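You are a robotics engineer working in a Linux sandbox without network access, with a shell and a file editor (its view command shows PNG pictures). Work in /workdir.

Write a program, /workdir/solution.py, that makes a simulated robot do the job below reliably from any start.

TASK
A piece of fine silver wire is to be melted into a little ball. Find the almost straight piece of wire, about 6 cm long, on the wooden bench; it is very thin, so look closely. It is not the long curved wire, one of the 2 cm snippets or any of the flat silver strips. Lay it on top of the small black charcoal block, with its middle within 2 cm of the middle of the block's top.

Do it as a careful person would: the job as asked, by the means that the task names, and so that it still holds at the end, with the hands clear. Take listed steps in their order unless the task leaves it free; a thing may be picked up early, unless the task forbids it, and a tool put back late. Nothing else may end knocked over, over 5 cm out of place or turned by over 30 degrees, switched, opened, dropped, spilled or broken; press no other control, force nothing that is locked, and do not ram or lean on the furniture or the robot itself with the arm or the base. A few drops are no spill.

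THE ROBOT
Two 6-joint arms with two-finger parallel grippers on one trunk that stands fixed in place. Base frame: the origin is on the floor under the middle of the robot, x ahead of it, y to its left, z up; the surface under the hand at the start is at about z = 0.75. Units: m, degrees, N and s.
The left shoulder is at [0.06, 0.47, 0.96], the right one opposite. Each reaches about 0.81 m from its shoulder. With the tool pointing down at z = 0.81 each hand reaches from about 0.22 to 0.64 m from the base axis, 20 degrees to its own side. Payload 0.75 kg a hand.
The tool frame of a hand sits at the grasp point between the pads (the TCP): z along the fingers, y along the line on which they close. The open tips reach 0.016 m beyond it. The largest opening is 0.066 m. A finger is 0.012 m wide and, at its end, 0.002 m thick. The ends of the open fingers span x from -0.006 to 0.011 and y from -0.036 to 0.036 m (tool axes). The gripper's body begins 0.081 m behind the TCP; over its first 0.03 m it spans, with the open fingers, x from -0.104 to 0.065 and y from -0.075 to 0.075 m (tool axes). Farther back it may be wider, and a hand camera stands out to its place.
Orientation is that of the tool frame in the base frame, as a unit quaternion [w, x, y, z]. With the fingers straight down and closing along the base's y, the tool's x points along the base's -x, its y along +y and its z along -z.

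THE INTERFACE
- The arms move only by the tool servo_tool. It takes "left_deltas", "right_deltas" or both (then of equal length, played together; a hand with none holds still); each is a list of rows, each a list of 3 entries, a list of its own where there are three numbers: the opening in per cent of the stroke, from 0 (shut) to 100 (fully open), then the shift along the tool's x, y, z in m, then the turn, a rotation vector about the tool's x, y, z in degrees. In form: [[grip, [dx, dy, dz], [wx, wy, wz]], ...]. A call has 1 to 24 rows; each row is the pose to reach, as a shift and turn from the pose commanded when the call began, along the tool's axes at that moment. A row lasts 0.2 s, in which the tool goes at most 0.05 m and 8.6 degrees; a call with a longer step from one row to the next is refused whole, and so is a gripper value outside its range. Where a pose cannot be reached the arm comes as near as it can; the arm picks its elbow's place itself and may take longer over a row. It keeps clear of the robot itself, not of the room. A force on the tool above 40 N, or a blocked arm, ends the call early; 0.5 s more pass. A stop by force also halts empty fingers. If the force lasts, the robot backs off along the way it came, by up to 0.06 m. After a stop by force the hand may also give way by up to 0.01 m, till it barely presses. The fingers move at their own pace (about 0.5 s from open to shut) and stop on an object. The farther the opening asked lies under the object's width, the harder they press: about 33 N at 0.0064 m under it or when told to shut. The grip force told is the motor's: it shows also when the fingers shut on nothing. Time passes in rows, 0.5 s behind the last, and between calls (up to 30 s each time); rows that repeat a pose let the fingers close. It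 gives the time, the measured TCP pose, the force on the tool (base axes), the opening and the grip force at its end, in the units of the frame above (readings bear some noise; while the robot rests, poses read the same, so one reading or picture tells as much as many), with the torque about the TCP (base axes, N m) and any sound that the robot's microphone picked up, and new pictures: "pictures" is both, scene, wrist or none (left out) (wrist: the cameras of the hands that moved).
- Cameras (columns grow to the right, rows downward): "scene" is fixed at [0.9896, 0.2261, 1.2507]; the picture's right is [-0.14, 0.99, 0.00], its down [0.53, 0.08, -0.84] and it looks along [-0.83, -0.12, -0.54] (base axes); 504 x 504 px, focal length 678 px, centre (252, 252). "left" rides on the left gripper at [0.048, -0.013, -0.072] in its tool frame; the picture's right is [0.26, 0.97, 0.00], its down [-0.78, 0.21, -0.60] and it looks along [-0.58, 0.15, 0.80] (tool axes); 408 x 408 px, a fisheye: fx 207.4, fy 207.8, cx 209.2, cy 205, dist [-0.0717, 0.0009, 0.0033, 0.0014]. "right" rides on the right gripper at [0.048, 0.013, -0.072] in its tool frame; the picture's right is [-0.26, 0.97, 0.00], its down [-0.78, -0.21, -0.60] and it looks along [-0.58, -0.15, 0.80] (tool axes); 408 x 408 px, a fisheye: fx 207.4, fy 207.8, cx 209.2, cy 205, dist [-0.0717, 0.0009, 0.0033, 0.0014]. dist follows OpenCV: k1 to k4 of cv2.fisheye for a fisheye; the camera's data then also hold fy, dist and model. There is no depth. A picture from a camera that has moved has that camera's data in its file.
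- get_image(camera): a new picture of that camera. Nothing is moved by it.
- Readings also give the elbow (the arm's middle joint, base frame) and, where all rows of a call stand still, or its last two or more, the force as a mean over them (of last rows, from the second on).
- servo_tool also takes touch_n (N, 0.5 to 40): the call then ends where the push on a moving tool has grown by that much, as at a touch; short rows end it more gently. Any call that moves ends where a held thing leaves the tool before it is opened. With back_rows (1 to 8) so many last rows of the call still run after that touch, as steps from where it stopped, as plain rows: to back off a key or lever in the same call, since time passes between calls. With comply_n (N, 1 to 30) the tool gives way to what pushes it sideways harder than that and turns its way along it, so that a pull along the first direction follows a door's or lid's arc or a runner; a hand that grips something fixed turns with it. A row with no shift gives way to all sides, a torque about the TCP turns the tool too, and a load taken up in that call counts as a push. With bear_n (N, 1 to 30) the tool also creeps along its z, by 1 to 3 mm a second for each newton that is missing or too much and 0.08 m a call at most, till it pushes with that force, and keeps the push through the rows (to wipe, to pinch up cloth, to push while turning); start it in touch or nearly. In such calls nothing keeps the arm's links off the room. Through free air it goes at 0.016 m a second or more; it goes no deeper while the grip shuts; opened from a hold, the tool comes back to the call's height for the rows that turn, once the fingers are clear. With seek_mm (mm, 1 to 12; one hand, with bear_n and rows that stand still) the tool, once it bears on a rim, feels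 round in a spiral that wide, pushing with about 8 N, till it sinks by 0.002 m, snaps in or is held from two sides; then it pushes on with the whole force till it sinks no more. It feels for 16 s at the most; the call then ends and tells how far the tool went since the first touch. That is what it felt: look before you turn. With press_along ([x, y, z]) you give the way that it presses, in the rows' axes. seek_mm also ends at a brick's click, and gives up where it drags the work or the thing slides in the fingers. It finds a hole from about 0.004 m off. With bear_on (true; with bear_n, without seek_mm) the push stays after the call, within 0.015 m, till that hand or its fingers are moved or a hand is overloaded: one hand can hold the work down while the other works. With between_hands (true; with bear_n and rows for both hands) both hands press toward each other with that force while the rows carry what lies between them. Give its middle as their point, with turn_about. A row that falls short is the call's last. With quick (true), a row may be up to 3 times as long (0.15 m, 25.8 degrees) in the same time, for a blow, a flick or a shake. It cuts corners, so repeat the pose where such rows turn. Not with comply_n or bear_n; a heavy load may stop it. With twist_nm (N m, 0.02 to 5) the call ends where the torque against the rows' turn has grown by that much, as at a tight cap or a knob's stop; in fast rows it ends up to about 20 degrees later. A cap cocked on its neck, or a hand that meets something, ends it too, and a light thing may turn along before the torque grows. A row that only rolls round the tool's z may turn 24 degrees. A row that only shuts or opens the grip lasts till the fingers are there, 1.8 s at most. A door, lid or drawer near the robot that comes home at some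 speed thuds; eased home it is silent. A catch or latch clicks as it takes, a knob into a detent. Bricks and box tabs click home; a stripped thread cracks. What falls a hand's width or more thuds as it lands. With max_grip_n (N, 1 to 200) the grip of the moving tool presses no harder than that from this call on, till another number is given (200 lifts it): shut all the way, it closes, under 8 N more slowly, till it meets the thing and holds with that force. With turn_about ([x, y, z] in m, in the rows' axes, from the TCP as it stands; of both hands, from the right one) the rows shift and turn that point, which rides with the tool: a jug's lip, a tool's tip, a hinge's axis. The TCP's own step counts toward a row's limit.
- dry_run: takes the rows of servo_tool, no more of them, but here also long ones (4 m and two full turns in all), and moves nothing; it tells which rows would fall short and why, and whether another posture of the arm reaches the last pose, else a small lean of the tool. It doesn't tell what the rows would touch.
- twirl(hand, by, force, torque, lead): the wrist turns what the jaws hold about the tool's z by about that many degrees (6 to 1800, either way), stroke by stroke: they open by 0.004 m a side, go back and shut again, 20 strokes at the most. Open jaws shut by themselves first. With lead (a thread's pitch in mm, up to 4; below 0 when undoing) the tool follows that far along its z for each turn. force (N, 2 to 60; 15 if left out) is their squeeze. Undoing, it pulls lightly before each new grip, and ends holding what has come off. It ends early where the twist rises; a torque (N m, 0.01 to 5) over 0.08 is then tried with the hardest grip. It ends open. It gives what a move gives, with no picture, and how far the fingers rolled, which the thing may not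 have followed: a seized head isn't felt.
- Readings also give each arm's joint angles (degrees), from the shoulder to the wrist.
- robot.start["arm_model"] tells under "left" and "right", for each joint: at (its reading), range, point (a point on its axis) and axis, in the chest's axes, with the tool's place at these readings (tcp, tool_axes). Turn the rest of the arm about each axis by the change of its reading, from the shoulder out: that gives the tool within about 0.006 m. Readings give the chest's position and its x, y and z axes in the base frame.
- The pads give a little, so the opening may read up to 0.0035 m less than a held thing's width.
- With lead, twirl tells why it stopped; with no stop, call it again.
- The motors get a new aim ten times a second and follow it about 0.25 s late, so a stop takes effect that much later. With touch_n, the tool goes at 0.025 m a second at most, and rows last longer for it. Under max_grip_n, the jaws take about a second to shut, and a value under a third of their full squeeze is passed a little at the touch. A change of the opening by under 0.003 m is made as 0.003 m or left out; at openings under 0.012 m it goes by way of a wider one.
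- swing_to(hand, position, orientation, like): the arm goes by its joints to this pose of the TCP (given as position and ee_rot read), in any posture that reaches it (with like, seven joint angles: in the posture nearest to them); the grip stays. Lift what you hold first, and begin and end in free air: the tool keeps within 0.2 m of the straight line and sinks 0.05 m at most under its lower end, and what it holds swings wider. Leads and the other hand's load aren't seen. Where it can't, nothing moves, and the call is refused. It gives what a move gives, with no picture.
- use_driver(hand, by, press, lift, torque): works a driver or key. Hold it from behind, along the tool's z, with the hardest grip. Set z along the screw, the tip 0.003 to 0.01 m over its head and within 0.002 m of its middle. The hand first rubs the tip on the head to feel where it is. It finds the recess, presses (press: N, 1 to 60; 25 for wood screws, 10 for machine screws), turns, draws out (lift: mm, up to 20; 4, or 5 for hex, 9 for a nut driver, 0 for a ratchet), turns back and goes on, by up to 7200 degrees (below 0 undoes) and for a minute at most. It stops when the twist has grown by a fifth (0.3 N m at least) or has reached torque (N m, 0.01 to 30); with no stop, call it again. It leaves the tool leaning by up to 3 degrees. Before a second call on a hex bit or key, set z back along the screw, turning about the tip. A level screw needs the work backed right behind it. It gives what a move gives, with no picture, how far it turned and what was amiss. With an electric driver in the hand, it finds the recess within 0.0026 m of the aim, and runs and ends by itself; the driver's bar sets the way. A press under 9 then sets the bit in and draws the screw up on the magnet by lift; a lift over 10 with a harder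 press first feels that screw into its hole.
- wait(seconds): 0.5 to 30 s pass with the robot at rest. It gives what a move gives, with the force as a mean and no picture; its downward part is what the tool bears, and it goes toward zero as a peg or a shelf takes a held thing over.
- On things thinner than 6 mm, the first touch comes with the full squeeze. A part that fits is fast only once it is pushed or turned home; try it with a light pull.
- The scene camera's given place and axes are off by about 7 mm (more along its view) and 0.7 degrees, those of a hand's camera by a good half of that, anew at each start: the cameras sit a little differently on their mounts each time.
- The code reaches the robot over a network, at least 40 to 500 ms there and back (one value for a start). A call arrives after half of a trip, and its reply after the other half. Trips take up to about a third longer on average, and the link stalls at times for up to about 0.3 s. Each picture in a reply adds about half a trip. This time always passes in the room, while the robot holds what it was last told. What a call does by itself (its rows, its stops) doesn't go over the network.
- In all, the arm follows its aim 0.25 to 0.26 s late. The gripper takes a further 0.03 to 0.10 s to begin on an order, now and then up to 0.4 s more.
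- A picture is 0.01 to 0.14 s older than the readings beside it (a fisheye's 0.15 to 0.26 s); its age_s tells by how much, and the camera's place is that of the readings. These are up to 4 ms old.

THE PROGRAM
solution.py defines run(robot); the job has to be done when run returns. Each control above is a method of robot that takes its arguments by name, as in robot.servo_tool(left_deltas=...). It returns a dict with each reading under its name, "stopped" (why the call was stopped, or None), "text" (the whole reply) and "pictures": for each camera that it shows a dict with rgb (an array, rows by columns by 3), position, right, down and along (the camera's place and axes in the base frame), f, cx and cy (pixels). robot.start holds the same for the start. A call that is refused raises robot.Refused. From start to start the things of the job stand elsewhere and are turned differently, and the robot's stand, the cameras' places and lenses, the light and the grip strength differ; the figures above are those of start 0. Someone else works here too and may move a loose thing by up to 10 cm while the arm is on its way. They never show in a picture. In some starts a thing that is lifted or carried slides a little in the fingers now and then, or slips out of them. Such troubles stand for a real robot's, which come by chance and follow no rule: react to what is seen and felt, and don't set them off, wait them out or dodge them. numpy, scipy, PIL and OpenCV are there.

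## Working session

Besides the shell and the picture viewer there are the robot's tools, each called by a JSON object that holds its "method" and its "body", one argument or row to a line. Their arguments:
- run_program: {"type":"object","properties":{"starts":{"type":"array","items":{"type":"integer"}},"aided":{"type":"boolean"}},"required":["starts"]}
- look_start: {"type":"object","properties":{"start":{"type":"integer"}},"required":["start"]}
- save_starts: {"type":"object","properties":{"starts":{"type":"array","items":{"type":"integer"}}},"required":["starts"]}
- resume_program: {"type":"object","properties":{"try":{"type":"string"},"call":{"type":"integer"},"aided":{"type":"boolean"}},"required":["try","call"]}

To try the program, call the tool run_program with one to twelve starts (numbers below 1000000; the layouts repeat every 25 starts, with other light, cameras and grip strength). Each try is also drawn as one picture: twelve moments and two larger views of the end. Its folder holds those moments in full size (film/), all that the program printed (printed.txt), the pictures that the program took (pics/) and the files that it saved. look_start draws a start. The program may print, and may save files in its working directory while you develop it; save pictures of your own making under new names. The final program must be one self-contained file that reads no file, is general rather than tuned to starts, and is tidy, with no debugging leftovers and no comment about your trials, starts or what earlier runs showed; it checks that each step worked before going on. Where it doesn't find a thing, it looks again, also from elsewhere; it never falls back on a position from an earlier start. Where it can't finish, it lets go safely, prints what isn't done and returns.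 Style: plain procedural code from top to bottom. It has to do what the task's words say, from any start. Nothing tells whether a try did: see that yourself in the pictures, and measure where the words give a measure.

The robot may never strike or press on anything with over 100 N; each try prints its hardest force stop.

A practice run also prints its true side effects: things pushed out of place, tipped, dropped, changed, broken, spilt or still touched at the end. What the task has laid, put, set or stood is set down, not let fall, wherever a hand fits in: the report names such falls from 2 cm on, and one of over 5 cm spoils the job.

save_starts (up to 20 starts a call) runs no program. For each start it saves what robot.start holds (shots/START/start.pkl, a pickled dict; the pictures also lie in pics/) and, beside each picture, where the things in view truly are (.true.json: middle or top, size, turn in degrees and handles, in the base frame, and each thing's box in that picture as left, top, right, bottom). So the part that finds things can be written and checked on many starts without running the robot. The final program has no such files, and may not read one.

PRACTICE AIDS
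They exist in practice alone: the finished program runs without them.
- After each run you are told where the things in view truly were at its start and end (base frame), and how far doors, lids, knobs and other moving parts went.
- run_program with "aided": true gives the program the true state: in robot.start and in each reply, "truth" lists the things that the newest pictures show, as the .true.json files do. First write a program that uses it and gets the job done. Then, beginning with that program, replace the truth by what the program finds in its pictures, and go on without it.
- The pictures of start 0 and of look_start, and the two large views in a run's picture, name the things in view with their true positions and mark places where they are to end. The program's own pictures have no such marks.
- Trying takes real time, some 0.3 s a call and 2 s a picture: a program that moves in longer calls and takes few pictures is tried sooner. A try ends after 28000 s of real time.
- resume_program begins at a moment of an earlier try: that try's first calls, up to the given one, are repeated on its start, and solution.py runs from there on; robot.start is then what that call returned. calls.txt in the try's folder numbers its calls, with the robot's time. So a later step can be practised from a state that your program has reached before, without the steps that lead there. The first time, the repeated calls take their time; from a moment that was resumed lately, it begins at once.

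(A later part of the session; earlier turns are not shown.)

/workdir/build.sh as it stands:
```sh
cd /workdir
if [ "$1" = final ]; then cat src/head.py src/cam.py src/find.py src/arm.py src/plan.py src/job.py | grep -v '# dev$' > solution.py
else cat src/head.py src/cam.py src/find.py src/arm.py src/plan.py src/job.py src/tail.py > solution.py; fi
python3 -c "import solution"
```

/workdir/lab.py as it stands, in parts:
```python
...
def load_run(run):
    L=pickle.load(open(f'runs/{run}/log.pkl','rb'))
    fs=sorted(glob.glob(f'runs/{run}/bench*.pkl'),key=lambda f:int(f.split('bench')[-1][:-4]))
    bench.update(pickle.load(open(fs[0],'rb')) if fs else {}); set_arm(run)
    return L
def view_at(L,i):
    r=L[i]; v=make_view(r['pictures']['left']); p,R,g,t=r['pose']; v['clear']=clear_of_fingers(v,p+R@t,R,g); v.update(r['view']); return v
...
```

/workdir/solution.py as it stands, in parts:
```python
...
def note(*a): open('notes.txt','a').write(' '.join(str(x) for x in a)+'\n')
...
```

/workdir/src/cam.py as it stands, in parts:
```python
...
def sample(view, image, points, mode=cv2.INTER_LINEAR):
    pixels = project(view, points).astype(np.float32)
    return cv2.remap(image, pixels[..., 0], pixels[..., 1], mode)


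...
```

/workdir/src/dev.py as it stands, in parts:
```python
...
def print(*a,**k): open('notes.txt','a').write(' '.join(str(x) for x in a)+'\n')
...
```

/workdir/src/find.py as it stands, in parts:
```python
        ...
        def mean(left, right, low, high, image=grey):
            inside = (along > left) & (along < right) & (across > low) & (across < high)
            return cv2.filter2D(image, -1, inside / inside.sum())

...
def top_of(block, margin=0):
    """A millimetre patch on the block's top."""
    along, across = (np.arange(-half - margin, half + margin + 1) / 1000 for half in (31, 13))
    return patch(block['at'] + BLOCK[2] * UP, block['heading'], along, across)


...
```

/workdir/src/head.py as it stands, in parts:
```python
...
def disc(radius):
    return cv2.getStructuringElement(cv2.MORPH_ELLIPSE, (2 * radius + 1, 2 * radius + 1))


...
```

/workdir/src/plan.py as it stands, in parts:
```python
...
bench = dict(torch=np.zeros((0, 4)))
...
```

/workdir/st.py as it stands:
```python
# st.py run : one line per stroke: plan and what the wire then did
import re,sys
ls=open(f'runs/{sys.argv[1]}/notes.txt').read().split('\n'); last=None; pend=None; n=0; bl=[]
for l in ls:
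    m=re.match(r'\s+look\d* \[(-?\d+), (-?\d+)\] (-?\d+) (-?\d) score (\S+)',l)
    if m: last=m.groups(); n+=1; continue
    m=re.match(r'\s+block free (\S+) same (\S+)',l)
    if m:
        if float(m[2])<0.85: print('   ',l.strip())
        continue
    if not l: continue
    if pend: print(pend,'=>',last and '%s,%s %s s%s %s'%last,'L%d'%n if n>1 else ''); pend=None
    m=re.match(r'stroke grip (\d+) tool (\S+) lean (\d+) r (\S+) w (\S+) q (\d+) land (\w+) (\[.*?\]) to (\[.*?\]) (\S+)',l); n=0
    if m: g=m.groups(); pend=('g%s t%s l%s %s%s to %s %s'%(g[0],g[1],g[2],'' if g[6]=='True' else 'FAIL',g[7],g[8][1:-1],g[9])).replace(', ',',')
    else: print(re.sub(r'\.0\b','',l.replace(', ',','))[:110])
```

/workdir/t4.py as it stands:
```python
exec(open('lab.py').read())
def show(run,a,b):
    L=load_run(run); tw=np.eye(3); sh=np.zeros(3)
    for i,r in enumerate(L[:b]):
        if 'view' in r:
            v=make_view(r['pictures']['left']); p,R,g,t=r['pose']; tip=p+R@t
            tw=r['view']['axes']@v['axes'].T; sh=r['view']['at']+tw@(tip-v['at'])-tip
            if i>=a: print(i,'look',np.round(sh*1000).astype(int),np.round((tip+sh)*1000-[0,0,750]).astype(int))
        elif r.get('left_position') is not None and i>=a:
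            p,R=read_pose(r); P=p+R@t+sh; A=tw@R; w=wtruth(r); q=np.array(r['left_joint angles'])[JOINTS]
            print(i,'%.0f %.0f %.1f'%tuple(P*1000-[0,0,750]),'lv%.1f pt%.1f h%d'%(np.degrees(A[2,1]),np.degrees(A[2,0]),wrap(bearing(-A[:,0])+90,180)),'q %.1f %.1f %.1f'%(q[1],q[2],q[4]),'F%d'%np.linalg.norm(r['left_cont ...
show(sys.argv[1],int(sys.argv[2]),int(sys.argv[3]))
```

```bash
cd /workdir && python3 - <<'E'
exec(open('lab.py').read())
L=load_run('065_start72'); last=None
for i,r in enumerate(L):
    b=[t for t in r.get('truth',[]) if t['name']=='charcoal block']
    if b:
        s=(b[0]['centre'],b[0]['yaw'])
        if s!=last: print(i,r.get('clock'),s, r.get('left_position'), r.get('left_contact_force'))
        last=s
E
python3 t4.py 065_start72 192 226 | cut -c1-110; grep -n -B12 "STOPPED 248" runs/065_start72/notes.txt | cut -c1-150
```

```text
0 0.0 ([0.458, 0.131, 0.76], -42.0) [0.3939, 0.4398, 0.9884] [-0.1, 0.8, -0.8]
95 180.4 ([0.483, 0.08, 0.76], -41.0) [0.5069, 0.1347, 0.7983] [5.7, -3.8, 5.7]
215 384.0 ([0.479, 0.077, 0.76], -47.0) [0.5184, 0.124, 0.765] [-19.3, 16.0, 10.6]
216 386.1 ([0.474, 0.072, 0.76], -57.0) [0.512, 0.1097, 0.7649] [-19.3, 16.7, 10.3]
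192 514 147 34.5 lv0.3 pt1.8 h80 q 51.2 58.7 71.1 F5 ('513 123', -87, 180)
193 look [-6 -1  5] [507 147  34]
195 510 140 32.9 lv16.3 pt-0.2 h-85 q 45.9 71.1 56.0 F25 ('513 123', -87, 180)
196 look [-4  3  7] [512 143  34]
197 521 142 8.3 lv16.2 pt0.5 h-85 q 50.2 68.1 54.7 F22 ('513 123', -87, 180)
198 520 142 1.1 lv16.0 pt0.2 h-85 q 50.9 68.1 54.3 F15 ('513 123', -87, 175)
199 521 141 1.1 lv16.2 pt0.4 h-85 q 51.1 67.9 54.2 F21 ('519 122', -111, 63)
200 522 133 1.1 lv16.0 pt-0.0 h-84 q 52.2 65.5 55.3 F24 ('519 121', -109, 70)
201 513 112 1.2 lv15.7 pt-0.1 h-84 q 53.1 63.6 56.0 F24 ('518 118', -111, 74)
202 513 111 1.1 lv15.7 pt-0.1 h-85 q 53.3 63.3 56.2 F16 ('518 117', -114, 66)
203 516 109 11.4 lv16.2 pt0.7 h-84 q 52.2 63.4 56.2 F26 ('518 117', -115, 62)
205 517 110 32.9 lv16.1 pt1.2 h-84 q 50.0 63.4 58.0 F9 ('520 117', -127, 0)
206 503 113 34.9 lv7.8 pt0.3 h-85 q 51.7 58.2 66.8 F26 ('520 117', -127, 0)
207 look [-6  0  6] [502 111  34]
208 524 133 8.2 lv16.2 pt1.1 h77 q 54.3 59.8 62.5 F4 ('520 117', -127, 0)
209 520 135 6.4 lv16.3 pt-0.1 h76 q 54.5 59.8 63.5 F7 ('520 117', -127, 0)
210 522 134 5.9 lv16.1 pt0.7 h76 q 54.5 59.9 62.7 F16 ('520 117', -127, 0)
211 523 135 6.1 lv15.7 pt0.8 h76 q 54.4 59.9 62.7 F15 ('520 117', -127, 0)
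212 522 135 1.4 lv15.7 pt0.6 h76 q 54.9 60.0 62.4 F17 ('520 117', -127, 3)
213 522 135 1.2 lv15.7 pt0.6 h76 q 54.9 59.9 62.4 F24 ('520 117', -127, 1)
214 520 126 1.0 lv15.9 pt0.1 h77 q 55.8 58.2 63.2 F25 ('518 107', -126, 1)
215 517 116 1.2 lv16.0 pt-0.1 h77 q 56.7 56.2 64.2 F27 ('516 98', -125, 1)
216 511 102 1.1 lv16.1 pt-0.2 h77 q 57.3 55.1 64.4 F27 ('510 84', -123, 1)
217 511 102 1.1 lv16.1 pt-0.2 h77 q 57.4 55.0 64.4 F19 ('510 84', -123, 0)
218 513 101 11.2 lv16.4 pt0.7 h77 q 56.0 55.8 64.1 F25 ('510 84', -123, 0)
220 511 101 28.7 lv16.4 pt0.4 h76 q 54.2 55.8 66.2 F7 ('510 84', -123, 0)
221 503 103 33.5 lv23.8 pt0.2 h77 q 50.5 64.3 60.8 F29 ('510 84', -123, 0)
222 look [-4  5  6] [505 108  33]
223 505 126 32.7 lv23.1 pt-0.4 h76 q 50.0 65.4 62.8 F20 ('510 84', -123, 0)
224 look [-3  5  6] [505 126  32]
39-STOPPED 188 stopped in row 7 (left hand): the force on the tool passed its limit a
40-  look [514, 126] -111 -1 score 0.69 miss [2, -1] -11 truth ([513, 123, 750], -87.0, 180)
41-  block free 0.72 same -0.01
42-  look [514, 127] -110 -1 score 0.62 miss [-1, 0] 1 truth ([513, 123, 750], -87.0, 180)
43-stroke grip 0 tool -176 lean 16 r 0.579 w 0.533 q 51 land True [1, 2, 1] to [506, 98] -110 strain 3.4 sag [0, 0]
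44-  block free 0.19 same -0.48
45-  look [516, 120] -103 1 score 0.63 miss [-25, 2] 7 truth ([520, 117, 750], -127.0, 0)
46-stroke grip 0 tool 167 lean 16 r 0.583 w 0.552 q 55 land True [1, 2, 1] to [505, 87] -103 strain 2.9 sag [-1, 0]
47-  block free 0.13 same -0.45
48-  look [506, 88] -100 1 score 0.47 miss [-2, 1] 3 truth ([510, 84, 750], -123.0, 0)
49-  look2 [506, 89] -100 1 score 0.50 miss [-3, 1] 3 truth ([510, 84, 750], -123.0, 0)
50-  block free 0.97 same 0.11
51:STOPPED 248 stopped in row 4 (left hand): the force on the tool passed its limit a
```

```bash
cd /workdir && for n in 22 47 109; do echo == $n; python3 st.py 065_start$n | grep -v "block free" | cut -c1-90 | sed 's/stopped in row.*//' ; done
```

```text
== 22
tips [ 6.6 -1.5 14.4] 0.9
survey 8 block [459,132,750] -40 0.67 torch 15 [[586,31]] [586,84] edge 251
guesses 0.84[511,211] 0.46[482,-115] 0.43[379,331] 0.41[301,36]
g52 t23 l0 [-2,0,1] to 517,197 -87 => 515,200 -84 s1 0.85 
g52 t5 l0 [1,0,1] to 517,156 -98 => 515,200 -84 s1 0.85 
STOPPED 69 
STOPPED 70 
STOPPED 71 
STOPPED 72 
g52 t173 l2 [-2,1,1] to 513,119 -105 => 513,121 -104 s1 0.68 L2
g0 t166 l16 [0,0,2] to 502,91 -104 => 507,97 -104 s1 0.79 
g0 t-168 l8 [1,-1,1] to 498,72 -104 => 505,91 -108 s-1 0.63 L3
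g0 t172 l32 [-1,1,1] to 495,65 -108 => 506,91 -102 s-1 0.72 
g0 t-167 l8 [1,1,1] to 496,61 -102 => 497,62 -107 s-1 0.79 L2
g52 t163 l15 [0,0,2] to 475,69 -107 => 476,69 -106 s-1 0.60 L2
g52 t164 l2 [-1,3,1] to 468,59 -100 => 465,56 -101 s-1 0.75 
g52 t170 l0 [0,1,2] to 465,58 -69 => 464,60 -73 s-1 0.76 
g52 t-163 l1 [0,0,1] to 457,66 -60 => 457,69 -59 s-1 0.84 
g52 t-148 l1 [-1,0,1] to 451,75 -30 => 449,77 -30 s-1 0.87 
g52 t-119 l1 [2,1,1] to 440,77 -5 => 439,79 -7 s-1 0.90 
g52 t-97 l0 [0,-1,1] to 394,75 0 => 398,72 -1 s-1 0.84 
g52 t-91 l0 [-1,1,1] to 352,72 0 => 354,71 -3 s-1 0.92 
g52 t-94 l0 [1,-1,1] to 310,72 0 => 311,71 0 s-1 0.80 
g52 t-90 l1 [1,-1,1] to 280,72 0 => 282,73 1 s-1 0.75 
g0 t-89 l1 [2,-2,1] to 260,73 1 => 263,73 2 s-1 0.73 
pinch 0 0 ([263,64,750],16,180)
pinch 0 0 ([263,64,750],15,180)
pinch 0 0.1 ([263,65,750],15,180)
pinch 0 0 ([263,64,750],15,180)
pinch 0 19.2 ([264,67,758],9,121)
gripped [0,1,-11] overhang 17
  in hand 0.77 change [3,4,0] -8 at [325,73,791] ([323,71,799],9,122)
lay strain 0.3
  in hand 0.27 change [5,-1,-7] 8 at [458,138,797] ([462,135,799],156,159)
  block seen 0.81 [-2,1,0]
tool -38 18 block [459,132,750] [456,131,760]
down [-1,0,-1] ([455,132,785],156,159)
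loose 0.0042 ([454,131,770],159,180)
laid 0.52 [-5,0,0] ([454,131,770],159,180) [456,131,760]
  block seen 0.81 [0,0,0]
== 47
tips [ 4.8 -0.3 13. ] 0.5
survey 8 block [459,132,750] -40 0.64 torch 18 [[585,28]] [582,80] edge 251
guesses 0.87[512,209] 0.43[472,313] 0.40[565,220] 0.37[301,-3]
g52 t23 l0 [2,-1,0] to 517,194 -88 => 517,198 -87 s1 0.84 
g52 t3 l0 [0,1,1] to 517,153 -105 => 516,154 -104 s1 0.57 
g52 t165 l2 [0,0,1] to 511,117 -105 => 515,119 -106 s1 0.53 L2
g0 t-171 l24 [-1,1,0] to 503,90 -106 => 502,93 -115 s-1 0.48 L2
g0 t-180 l8 [-1,0,1] to 488,64 -115 => 487,62 -112 s-1 0.51 L2
g52 t158 l12 [1,-1,1] to 474,67 -112 => 487,62 -112 s-1 0.51 
STOPPED 133 
g52 t160 l2 [0,0,1] to 471,56 -112 => 467,54 -116 s-1 0.82 
g52 t154 l1 [-1,0,1] to 455,47 -113 => 461,51 -114 s-1 0.79 
g52 t156 l2 [1,2,1] to 449,46 -113 => 448,43 -116 s-1 0.79 
g52 t154 l0 [-1,1,1] to 442,48 -112 => 442,46 -114 s-1 0.77 
g52 t156 l1 [0,0,1] to 435,52 -112 => 433,48 -115 s-1 0.84 
g52 t-25 l2 [1,1,0] to 428,52 -122 => 425,50 -120 s-1 0.84 
g52 t-29 l1 [1,1,0] to 422,50 -140 => 418,46 -135 s-1 0.85 
g52 t-45 l1 [-1,-2,0] to 406,39 -165 => 403,40 -155 s-1 0.85 
g52 t-64 l1 [0,1,1] to 391,39 -180 => 386,38 -173 s-1 0.86 
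g52 t-83 l1 [0,-1,1] to 340,39 -180 => 341,39 -179 s-1 0.86 
g52 t-89 l1 [2,-3,0] to 295,39 -180 => 295,38 -178 s-1 0.77 
g52 t-88 l1 [-1,2,0] to 280,39 -180 => 282,39 -181 s-1 0.74 
g0 t-91 l0 [-1,-1,0] to 261,39 -181 => 260,43 -183 s-1 0.81 
pinch 0 1.1 ([261,46,751],-151,167)
pinch 0 26.1 ([261,46,750],-151,178)
gripped [0,-2,-11] overhang 20
  in hand 0.73 change [2,-3,0] 10 at [321,45,796] ([320,45,799],-153,163)
lay strain 0.3
  in hand 0.51 change [2,1,-6] -2 at [459,136,801] ([459,133,798],-22,158)
  block seen 0.80 [-4,-2,0]
tool -54 20 block [459,132,750] [454,130,760]
down [0,1,0] ([455,128,783],-21,157)
loose 0.0039 ([455,126,770],-23,180)
laid 0.60 [1,-1,0] ([455,126,770],-23,180) [454,130,760]
  block seen 0.82 [0,0,0]
== 109
tips [ 1.9  0.2 10.4] 2.1
survey 8 block [597,84,750] 0 0.3 torch 15 [[589,-20]] [589,33] edge 256
guesses 0.64[523,34] 0.44[322,71] 0.36[377,-61] 0.36[557,79]
g0 t24 l24 [1,1,-2] to 506,65 -66 => 521,37 -66 s1 0.58 
STOPPED 54 
g0 t30 l24 [1,1,-1] to 511,69 -60 => 513,64 -59 s-1 0.79 
g0 t31 l16 [1,-1,-1] to 499,91 -59 => 500,88 -62 s-1 0.74 
g0 t28 l0 [0,0,-1] to 488,104 -62 => 488,102 -60 s-1 0.83 
g52 t31 l1 [0,0,-1] to 484,105 -75 => 483,110 -75 s-1 0.83 
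g52 t15 l0 [0,0,-1] to 482,107 -100 => 481,106 -97 s-1 0.77 
g52 t173 l0 [0,1,-1] to 468,80 -111 => 469,80 -113 s-1 0.78 
g52 t157 l0 [0,2,-1] to 451,60 -113 => 456,60 -115 s-1 0.88 
g52 t156 l1 [-3,-3,-1] to 442,51 -113 => 445,55 -115 s-1 0.88 
g52 t-26 l2 [1,1,-1] to 425,34 -130 => 422,35 -122 s-1 0.86 
g52 t-32 l0 [-1,1,-1] to 400,12 -150 => 400,11 -143 s-1 0.90 
g52 t-53 l0 [0,1,-1] to 399,12 -171 => 397,9 -169 s-1 0.87 
g52 t-79 l1 [2,1,-1] to 352,9 -180 => 354,8 -181 s-1 0.88 
g52 t-91 l0 [0,-1,-1] to 310,9 -180 => 311,10 -180 s-1 0.89 
g52 t-89 l0 [1,0,-1] to 286,9 -180 => 289,11 -179 s-1 0.83 
g0 t-89 l0 [0,0,-1] to 266,11 -179 => 267,13 -180 s-1 0.77 
pinch 0.0006 0.1 ([262,18,754],-150,161)
pinch 0.0002 3 ([263,18,751],-150,178)
gripped [1,0,-9] overhang 18
  in hand 0.74 change [-6,-6,1] 8 at [318,20,790] ([321,20,791],-149,177)
lay strain 1.2
  in hand 0.73 change [0,1,-2] -4 at [582,74,792] ([575,67,791],37,147)
  block seen 0.81 [0,0,0]
tool 16 35 block [597,84,750] [595,82,760]
down [0,0,0] ([590,76,782],37,147)
loose 0.0046 ([591,73,770],37,180)
laid 0.67 [-4,-5,0] ([591,73,770],37,180) [595,82,760]
  block seen 0.83 [0,1,0]
```

```bash
cd /workdir && grep -h -E "^(limit|rise|steps|ask)" runs/*/notes.txt | cut -c1-200; cat > t45.py <<'E'
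exec(open('lab.py').read())
def go_(run):
    L=load_run(run); out=[]; b=bench.get('block')
    if not b: return
    sc=None; P=top_of(b)
    hs=[];ss=[]
    for i,r in enumerate(L):
        if i<45: continue
        if 'view' in r and r['view']['fitted']:
            v=view_at(L,i); hs.append((i,float((sample(v,cv2.erode(v['wood']*v['clear'],disc(1)),P)>0.99).mean())))
    print(run,'hand max',sorted(hs,key=lambda t:-t[1])[:4] if '72' not in run else [(i,round(x,2)) for i,x in hs if i<226],flush=True)
from multiprocessing import Pool
with Pool(2) as p: p.map(go_,sys.argv[1:])
E
grep -n -A22 "^def top_of" src/find.py; python3 t45.py 065_start72 065_start22 065_start47 065_start109 062_start17 062_start18 062_start84 061_start15 061_start16 061_start19 061_start20 061_start21 061_start23 061_start24 061_start133 060_start31 060_start32 | sed -E 's/([0-9]\.[0-9][0-9])[0-9]+/\1/g'
```

```text
limit 2 0.0/0 0.0/0 0.2/0 0.4/0 0.0/26 0.0/0 0.0/0 0.4/0
limit 3 0.0/26 0.2/0 0.0/26 0.0/0 0.4/0 0.0/26 0.0/0 0.0/0
limit 4 0.0/0 0.4/0 0.0/26 0.8/0 0.0/0 0.8/0 0.0/0 0.0/0
limit 6 0.0/0 0.6/0 0.0/0 0.0/0 0.0/26 0.0/0 0.8/0 0.0/0
limit 7.5 0.2/0 0.6/0 0.0/0 0.0/0 0.0/0 0.0/0 0.9/0 0.0/0
limit 10 0.0/26 0.0/26 0.4/0 0.0/26 0.0/0 0.2/0 0.9/0 0.6/0
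limit 14 0.8/0 0.0/0 0.8/0 0.0/0 0.8/0 0.0/26 0.0/0 0.0/26
rise 0.0/0 0.0/0 0.0/0 0.0/0 0.0/0 0.0/0 0.0/0 0.0/0 0.0/0 0.0/0 0.0/0 0.0/0 0.0/0 0.0/0 0.0/0 0.0/0 0.0/0
rise 0.4/0 0.4/0 0.4/0 0.4/0 0.4/0 0.4/0 0.4/0 0.4/0 0.4/0 0.4/0 0.4/0 0.4/0 0.4/0 0.4/0 0.4/0 0.4/0 0.4/0
rise 0.0/26 0.0/26 0.0/26 0.0/25 0.0/26 0.0/26 0.0/25 0.0/26 0.0/26 0.0/26 0.0/26 0.0/26 0.0/26 0.0/25 0.0/26 0.0/25 0.0/26
rise 0.2/0 0.2/0 0.2/0 0.2/0 0.2/0 0.2/0 0.2/0 0.2/0 0.2/0 0.2/0 0.2/0 0.2/0 0.2/0 0.2/0 0.2/0 0.2/0 0.2/0
rise 0.0/27 0.0/26 0.0/26 0.0/26 0.0/25 0.0/26 0.0/26 0.0/26 0.0/25 0.0/26 0.0/26 0.0/26 0.0/26 0.0/26 0.0/26 0.0/26 0.0/26
steps 5.9/0 2.1/0 0.0/26 0.0/26
steps 6.8/0 2.1/0 0.0/26 0.0/26
steps 6.1/0 2.7/0 0.0/26 0.0/26
ask 0.9 0.0/26 0.0/26 0.0/26 0.0/26
ask 1.0 0.0/26 0.0/26 0.0/26 0.0/26
ask 1.1 0.0/26 0.0/26 0.0/26 0.0/26
ask 1.3 0.0/26 0.0/26 0.0/25 0.0/26
ask 1.6 0.0/26 0.0/26 0.0/26 0.0/25
ask 2 2.1/0 2.1/0 2.1/0 2.1/0
113:def top_of(block, margin=0):
114-    """A millimetre patch on the block's top."""
115-    along, across = (np.arange(-half - margin, half + margin + 1) / 1000 for half in (31, 13))
116-    return patch(block['at'] + BLOCK[2] * UP, block['heading'], along, across)
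117-
118-
119-def mottling(view, points):
120-    """The brightness at these points, less the glint of a wire."""
121-    return blur(cv2.medianBlur(sample(view, view['colour'][..., 0], points), 5), 0.7)
122-
123-
124-def without_shade(light, seen):
125-    return light - blur(light * seen, 7) / (blur(seen * 1.0, 7) + 1e-4)
126-
127-
128-def recognise_block(view, block):
129-    """The block with its place corrected, if its mottled top shows within 8 mm of where it stood; else None."""
130-    points = top_of(block, 8)
131-    seen, best = shown(view, points), (0, None)
132-    light, top = without_shade(mottling(view, points), seen), without_shade(block['top'], block['top'] < np.inf)
133-    for i, j in np.ndindex(17, 17):
134-        box = np.s_[i:i + 27, j:j + 63]
135-        if seen[box].mean() > 0.3:
065_start109 hand max [(322, 0.12), (145, 0.02), (232, 0.00), (314, 0.00)]
062_start17 hand max [(165, 0.08), (158, 0.08), (58, 0.00), (45, 0.0)]
062_start18 hand max [(197, 0.18), (186, 0.11), (45, 0.0), (59, 0.0)]
065_start72 hand max [(45, 0.0), (59, 0.0), (74, 0.04), (96, 0.74), (104, 0.47), (123, 0.67), (135, 0.0), (137, 0.0), (146, 0.68), (148, 0.81), (165, 0.47), (173, 0.75), (193, 0.74), (196, 0.0), (207, 0.0), (222, 0.0), (224, 0.0)]
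065_start22 hand max [(210, 0.22), (335, 0.21), (224, 0.19), (237, 0.19)]
062_start84 hand max [(90, 0.04), (436, 0.03), (95, 0.01), (93, 0.01)]
061_start15 hand max [(156, 0.26), (164, 0.25), (110, 0.18), (126, 0.06)]
065_start47 hand max [(351, 0.24), (360, 0.23), (78, 0.11), (241, 0.07)]
061_start16 hand max [(218, 0.28), (216, 0.25), (220, 0.24), (209, 0.12)]
061_start23 hand max [(134, 0.25), (150, 0.21), (146, 0.20), (148, 0.18)]
061_start19 hand max [(211, 0.21), (147, 0.19), (149, 0.17), (177, 0.17)]
061_start24 hand max [(156, 0.03), (149, 0.03), (86, 0.00), (53, 0.0)]
061_start20 hand max [(257, 0.23), (247, 0.21), (78, 0.06), (89, 0.05)]
061_start21 hand max [(122, 0.04), (104, 0.03), (102, 0.03), (163, 0.01)]
061_start133 hand max [(363, 0.02), (355, 0.00), (58, 0.0), (76, 0.0)]
060_start31 hand max [(109, 0.13), (123, 0.08), (55, 0.06), (299, 0.03)]
060_start32 hand max [(218, 0.32), (267, 0.24), (260, 0.21), (129, 0.05)]
```

```bash
cd /workdir && cat > src/exp_shut.py <<'E'

def real_run(robot):
    Z=[0,0,0]
    def do(g,n=1,**k):
        r=robot.servo_tool(left_deltas=[[g,Z,Z]]*n,**k)
        return '%.1f/%.0f'%(r['left_finger_gap']*1000,r['left_finger_force'])
    for g in (12,15,18,21,24,28,34,42,52):
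        for f in (2,6):
            out=[]
            for k in range(7):
                do(g); out.append(do(0,max_grip_n=f))
            note('from',g,'limit',f,*out)
E
sh build.sh && cat src/exp_shut.py >> solution.py
```

```text
(no output)
```

{"method": "run_program", "body": {
  "starts": [1,2,3],
  "aided": true
}}

```text
start 1: the program ran to its end; ended at 363 s after 252 calls; force stops 0; side effects: none; picture: runs/066_start1/film.png
truly, at the start (base frame, m): charcoal block middle [0.568, 0.169, 0.76], turned 11.0 degrees; torch igniter button middle [0.585, -0.075, 0.897], slid to -0.0 (shut 0.0, open 0.005); torch gas knob middle [0.585, -0.1, 0.875], turned to 0.0 degrees (shut 0.0, open 120.0); butane blowtorch middle [0.585, -0.059, 0.821], turned -90.0 degrees; long silver offcut middle [0.38, 0.231, 0.75], turned -90.0 degrees; short silver offcut middle [0.394, 0.228, 0.75], turned -90.0 degrees; brass tweezers arm middle [0.439, 0.227, 0.755], turned to -0.0 degrees (shut 0.0, open 4.0); silver bezel strip middle [0.328, 0.204, 0.751], turned -90.0 degrees; brass tweezers middle [0.44, 0.221, 0.755], turned 46.0 degrees; narrow silver ring middle [0.515, -0.18, 0.756], turned -90.0 degrees; soldering block middle [0.409, 0.456, 0.786], turned -69.0 degrees; first silver bezel strip bend middle [0.336, 0.186, 0.75], turned to 0.0 degrees (shut 0.0, open 80.0); third hand jaw middle [0.58, 0.339, 0.826], turned to -0.0 degrees (shut 0.0, open 10.0); fourth silver bezel strip bend middle [0.358, 0.141, 0.752], turned to 0.0 degrees (shut 0.0, open 80.0); second silver bezel strip bend middle [0.345, 0.17, 0.75], turned to 0.0 degrees (shut 0.0, open 80.0); soldering pick middle [0.434, 0.177, 0.754], turned 43.0 degrees
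truly, at the end (base frame, m): charcoal block middle [0.568, 0.169, 0.76], turned 11.0 degrees; torch igniter button middle [0.585, -0.075, 0.897], slid to -0.0 (shut 0.0, open 0.005); torch gas knob middle [0.585, -0.1, 0.875], turned to 0.0 degrees (shut 0.0, open 120.0); butane blowtorch middle [0.585, -0.059, 0.821], turned -90.0 degrees; long silver offcut middle [0.38, 0.231, 0.75], turned -90.0 degrees; short silver offcut middle [0.394, 0.228, 0.75], turned -90.0 degrees; soldering block middle [0.409, 0.456, 0.786], turned -69.0 degrees; narrow silver ring middle [0.515, -0.18, 0.756], turned -90.0 degrees; brass tweezers arm middle [0.439, 0.227, 0.755], turned to -0.0 degrees (shut 0.0, open 4.0); silver bezel strip middle [0.328, 0.204, 0.751], turned -90.0 degrees; brass tweezers middle [0.44, 0.221, 0.755], turned 46.0 degrees; fourth silver bezel strip bend middle [0.358, 0.141, 0.752], turned to 0.0 degrees (shut 0.0, open 80.0); third hand jaw middle [0.58, 0.339, 0.826], turned to -0.0 degrees (shut 0.0, open 10.0); first silver bezel strip bend middle [0.336, 0.186, 0.75], turned to 0.0 degrees (shut 0.0, open 80.0); blackened silver ring middle [0.51, -0.212, 0.757], turned -90.0 degrees; second silver bezel strip bend middle [0.345, 0.17, 0.75], turned to 0.0 degrees (shut 0.0, open 80.0)
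truly, parts that move: torch igniter button slides from 0 (shut) to 5 (open) mm: -0 at the start, -0 to -0 on the way, -0 at the end; torch gas knob turns from 0 (shut) to 120 (open) degrees: 0 at the start, 0 to 0 on the way, 0 at the end; brass tweezers arm turns from 0 (shut) to 4 (open) degrees: -0 at the start, -0 to -0 on the way, -0 at the end; first silver bezel strip bend turns from 0 (shut) to 80 (open) degrees: 0 at the start, 0 to 0 on the way, 0 at the end; third hand jaw turns from 0 (shut) to 10 (open) degrees: -0 at the start, -0 to -0 on the way, -0 at the end; fourth silver bezel strip bend turns from 0 (shut) to 80 (open) degrees: 0 at the start, 0 to 0 on the way, 0 at the end; second silver bezel strip bend turns from 0 (shut) to 80 (open) degrees: 0 at the start, 0 to 0 on the way, 0 at the end; third hand arm turns from -25 (shut) to 50 (open) degrees: 0 at the start, 0 to 0 on the way, 0 at the end

start 2: the program ran to its end; ended at 388 s after 252 calls; force stops 0; side effects: none; picture: runs/066_start2/film.png
truly, at the start (base frame, m): short silver wire middle [0.354, 0.12, 0.75], turned -90.0 degrees; charcoal block middle [0.488, 0.017, 0.76], turned -32.0 degrees; third hand jaw middle [0.58, 0.339, 0.826], turned to -0.0 degrees (shut 0.0, open 10.0); third hand arm middle [0.59, 0.301, 0.818], turned to 0.0 degrees (shut -25.0, open 50.0); third hand swivel middle [0.61, 0.271, 0.818], turned to 0.0 degrees (shut -80.0, open 80.0); brass tweezers arm middle [0.439, 0.227, 0.755], turned to -0.0 degrees (shut 0.0, open 4.0); brass tweezers middle [0.44, 0.221, 0.755], turned 46.0 degrees; soldering block middle [0.409, 0.456, 0.786], turned -69.0 degrees; short silver offcut middle [0.394, 0.228, 0.75], turned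 -90.0 degrees; long silver offcut middle [0.38, 0.231, 0.75], turned -90.0 degrees; soldering board middle [0.451, 0.465, 0.771], turned -90.0 degrees; third hand stand middle [0.611, 0.272, 0.781], turned -90.0 degrees; silver star plate middle [0.487, 0.176, 0.75], turned -90.0 degrees; torch igniter button middle [0.585, -0.075, 0.897], slid to -0.0 (shut 0.0, open 0.005); soldering pick middle [0.434, 0.177, 0.754], turned 43.0 degrees; wire rack middle [0.443, 0.476, 0.757], turned -90.0 degrees
truly, at the end (base frame, m): short silver wire middle [0.354, 0.12, 0.75], turned -90.0 degrees; charcoal block middle [0.488, 0.017, 0.76], turned -32.0 degrees; third hand jaw middle [0.58, 0.339, 0.826], turned to -0.0 degrees (shut 0.0, open 10.0); third hand arm middle [0.59, 0.301, 0.818], turned to 0.0 degrees (shut -25.0, open 50.0); third hand swivel middle [0.61, 0.271, 0.818], turned to 0.0 degrees (shut -80.0, open 80.0); brass tweezers arm middle [0.439, 0.227, 0.755], turned to -0.0 degrees (shut 0.0, open 4.0); brass tweezers middle [0.44, 0.221, 0.755], turned 46.0 degrees; soldering block middle [0.409, 0.456, 0.786], turned -69.0 degrees; short silver offcut middle [0.394, 0.228, 0.75], turned -90.0 degrees; long silver offcut middle [0.38, 0.231, 0.75], turned -90.0 degrees; soldering board middle [0.451, 0.465, 0.771], turned -90.0 degrees; third hand stand middle [0.611, 0.272, 0.781], turned -90.0 degrees; silver star plate middle [0.487, 0.176, 0.75], turned -90.0 degrees; torch igniter button middle [0.585, -0.075, 0.897], slid to -0.0 (shut 0.0, open 0.005); soldering pick middle [0.434, 0.177, 0.754], turned 43.0 degrees; wire rack middle [0.443, 0.476, 0.757], turned -90.0 degrees
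truly, parts that move: third hand jaw turns from 0 (shut) to 10 (open) degrees: -0 at the start, -0 to -0 on the way, -0 at the end; third hand arm turns from -25 (shut) to 50 (open) degrees: 0 at the start, 0 to 0 on the way, 0 at the end; third hand swivel turns from -80 (shut) to 80 (open) degrees: 0 at the start, 0 to 0 on the way, 0 at the end; brass tweezers arm turns from 0 (shut) to 4 (open) degrees: -0 at the start, -0 to -0 on the way, -0 at the end; torch igniter button slides from 0 (shut) to 5 (open) mm: -0 at the start, -0 to -0 on the way, -0 at the end

start 3: the program ran to its end; ended at 361 s after 252 calls; force stops 0; side effects: none; picture: runs/066_start3/film.png
truly, at the start (base frame, m): short silver wire middle [0.345, -0.005, 0.75], turned -90.0 degrees; charcoal block middle [0.613, 0.098, 0.76], turned 179.0 degrees; silver bezel strip middle [0.328, 0.204, 0.751], turned -90.0 degrees; long silver offcut middle [0.38, 0.231, 0.75], turned -90.0 degrees; first silver bezel strip bend middle [0.336, 0.186, 0.75], turned to 0.0 degrees (shut 0.0, open 80.0); short silver offcut middle [0.394, 0.228, 0.75], turned -90.0 degrees; second silver bezel strip bend middle [0.345, 0.17, 0.75], turned to 0.0 degrees (shut 0.0, open 80.0); brass tweezers middle [0.44, 0.221, 0.755], turned 46.0 degrees; third silver bezel strip bend middle [0.352, 0.154, 0.751], turned to 0.0 degrees (shut 0.0, open 80.0); brass tweezers arm middle [0.439, 0.227, 0.755], turned to -0.0 degrees (shut 0.0, open 4.0); fourth silver bezel strip bend middle [0.358, 0.141, 0.752], turned to 0.0 degrees (shut 0.0, open 80.0); soldering pick middle [0.434, 0.177, 0.754], turned 43.0 degrees; silver star plate middle [0.464, 0.143, 0.75], turned -90.0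 degrees; silver star plate middle [0.487, 0.176, 0.75], turned -90.0 degrees; torch igniter button middle [0.585, -0.075, 0.897], slid to -0.0 (shut 0.0, open 0.005); torch gas knob middle [0.585, -0.1, 0.875], turned to 0.0 degrees (shut 0.0, open 120.0)
truly, at the end (base frame, m): short silver wire middle [0.345, -0.005, 0.75], turned -90.0 degrees; charcoal block middle [0.613, 0.098, 0.76], turned 179.0 degrees; long silver offcut middle [0.38, 0.231, 0.75], turned -90.0 degrees; silver bezel strip middle [0.328, 0.204, 0.751], turned -90.0 degrees; short silver offcut middle [0.394, 0.228, 0.75], turned -90.0 degrees; first silver bezel strip bend middle [0.336, 0.186, 0.75], turned to 0.0 degrees (shut 0.0, open 80.0); second silver bezel strip bend middle [0.345, 0.17, 0.75], turned to 0.0 degrees (shut 0.0, open 80.0); brass tweezers middle [0.44, 0.221, 0.755], turned 46.0 degrees; brass tweezers arm middle [0.439, 0.227, 0.755], turned to -0.0 degrees (shut 0.0, open 4.0); third silver bezel strip bend middle [0.352, 0.154, 0.751], turned to 0.0 degrees (shut 0.0, open 80.0); soldering pick middle [0.434, 0.177, 0.754], turned 43.0 degrees; fourth silver bezel strip bend middle [0.358, 0.141, 0.752], turned to 0.0 degrees (shut 0.0, open 80.0); silver star plate middle [0.464, 0.143, 0.75], turned -90.0 degrees; silver star plate middle [0.487, 0.176, 0.75], turned -90.0 degrees; torch igniter button middle [0.585, -0.075, 0.897], slid to -0.0 (shut 0.0, open 0.005); silver star plate middle [0.47, 0.115, 0.75], turned -90.0 degrees
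truly, parts that move: first silver bezel strip bend turns from 0 (shut) to 80 (open) degrees: 0 at the start, 0 to 0 on the way, 0 at the end; second silver bezel strip bend turns from 0 (shut) to 80 (open) degrees: 0 at the start, 0 to 0 on the way, 0 at the end; third silver bezel strip bend turns from 0 (shut) to 80 (open) degrees: 0 at the start, 0 to 0 on the way, 0 at the end; brass tweezers arm turns from 0 (shut) to 4 (open) degrees: -0 at the start, -0 to -0 on the way, -0 at the end; fourth silver bezel strip bend turns from 0 (shut) to 80 (open) degrees: 0 at the start, 0 to 0 on the way, 0 at the end; torch igniter button slides from 0 (shut) to 5 (open) mm: -0 at the start, -0 to -0 on the way, -0 at the end; torch gas knob turns from 0 (shut) to 120 (open) degrees: 0 at the start, 0 to 0 on the way, 0 at the end
```

```bash
cd /workdir; paste -d'|' runs/066_start{1,2,3}/notes.txt | sed -E 's/\|from [0-9]+ limit [0-9]+/ |/g; s#/0##g; s#0\.0/[0-9][0-9]#FULL#g'
```

```text
from 12 limit 2 0.0 0.3 FULL 0.0 0.0 0.0 0.0 | 0.0 0.0 0.0 0.0 0.0 0.0 0.0 | 0.0 0.0 0.0 0.0 0.0 0.0 0.0
from 12 limit 6 0.0 0.0 0.0 0.0 0.0 0.0 0.0 | 0.0 0.0 0.0 0.0 0.0 0.0 0.0 | 0.0 0.0 0.0 0.0 0.0 0.0 0.0
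from 15 limit 2 FULL FULL FULL FULL FULL FULL FULL | FULL FULL FULL FULL FULL FULL FULL | FULL FULL FULL FULL FULL FULL FULL
from 15 limit 6 FULL FULL FULL FULL FULL FULL FULL | FULL FULL FULL FULL FULL FULL FULL | FULL FULL FULL FULL FULL FULL FULL
from 18 limit 2 0.0 0.0 0.3 FULL 0.0 0.0 0.0 | 0.0 0.3 0.6 0.0 0.3 0.6 0.0 | 0.0 0.0 0.4 FULL 0.0 0.0 0.4
from 18 limit 6 0.9 0.0 0.0 0.0 FULL 0.6 0.0 | 0.0 0.0 0.6 0.0 0.0 0.3 0.6 | FULL 0.4 FULL 0.0 0.0 0.4 FULL
from 21 limit 2 FULL FULL 0.0/3 FULL FULL FULL FULL | FULL FULL FULL FULL FULL 0.0/6 FULL | FULL FULL FULL FULL FULL FULL FULL
from 21 limit 6 FULL FULL FULL FULL FULL FULL 0.0/5 | 0.0/6 0.0 FULL FULL 0.0/6 0.0/6 0.0/6 | FULL 0.0/6 FULL 0.0/6 0.0/7 FULL 0.0/7
from 24 limit 2 0.0 0.0 0.6 0.0 0.0 0.0 0.6 | FULL 0.0 0.0 0.0 0.3 0.0/1 FULL | 0.0 0.0 0.0 0.0 0.2 0.2 0.9
from 24 limit 6 0.0 0.0 0.0 0.6 FULL FULL FULL | FULL 0.0 0.0 0.0 0.3 0.0/2 0.0 | 0.0 FULL FULL 0.0 0.0 FULL FULL
from 28 limit 2 0.0 0.0/5 0.0 0.0/6 0.0/6 0.0/6 0.0/7 | 0.0/6 0.0/7 0.0/6 0.0/6 0.0/7 0.0/6 0.0/6 | 0.0/6 0.0/6 0.0/7 0.0/6 0.0/6 0.0/6 0.0/6
from 28 limit 6 0.0/6 0.0/6 0.3 0.0/4 0.0/7 0.0/7 0.3 | 0.0/6 FULL 0.0 0.0/5 0.3 FULL 0.0 | 0.0/6 0.0/7 0.0 0.2 0.0/6 0.0 0.0/6
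from 34 limit 2 FULL 0.0 0.3 FULL 0.0 0.3 FULL | FULL 0.0 0.0 0.3 1.0 FULL 0.0 | 0.0 0.0 0.0 0.0 0.2 0.8 FULL
from 34 limit 6 0.0 0.3 FULL 0.0 0.3 FULL 0.0 | 0.0 FULL 0.0 0.0 0.3 FULL 0.0 | FULL FULL 0.0 FULL FULL FULL FULL
from 42 limit 2 0.6 0.0 0.0 0.6 0.0 0.9 0.0 | 0.0 0.3 0.0/3 0.0 0.0 0.3 0.0/1 | 0.0 0.0 0.0 0.2 0.4 0.0/3 0.0
from 42 limit 6 0.0 FULL 0.0 0.6 0.0 0.0 0.6 | 0.0 FULL FULL FULL FULL FULL 0.0 | FULL FULL FULL FULL FULL 0.0 0.0
from 52 limit 2 FULL 0.3 0.9 0.0 0.3 FULL 0.3 | 0.0 0.3 FULL FULL 0.0 0.0 0.6 | 0.0 0.2 0.4 FULL 0.0 0.0 0.0
from 52 limit 6 0.9 FULL FULL 0.3 0.9 0.0 0.3 | FULL FULL FULL FULL 0.0/9 0.0 0.0 | FULL 0.0 FULL 0.0 FULL FULL FULL
```

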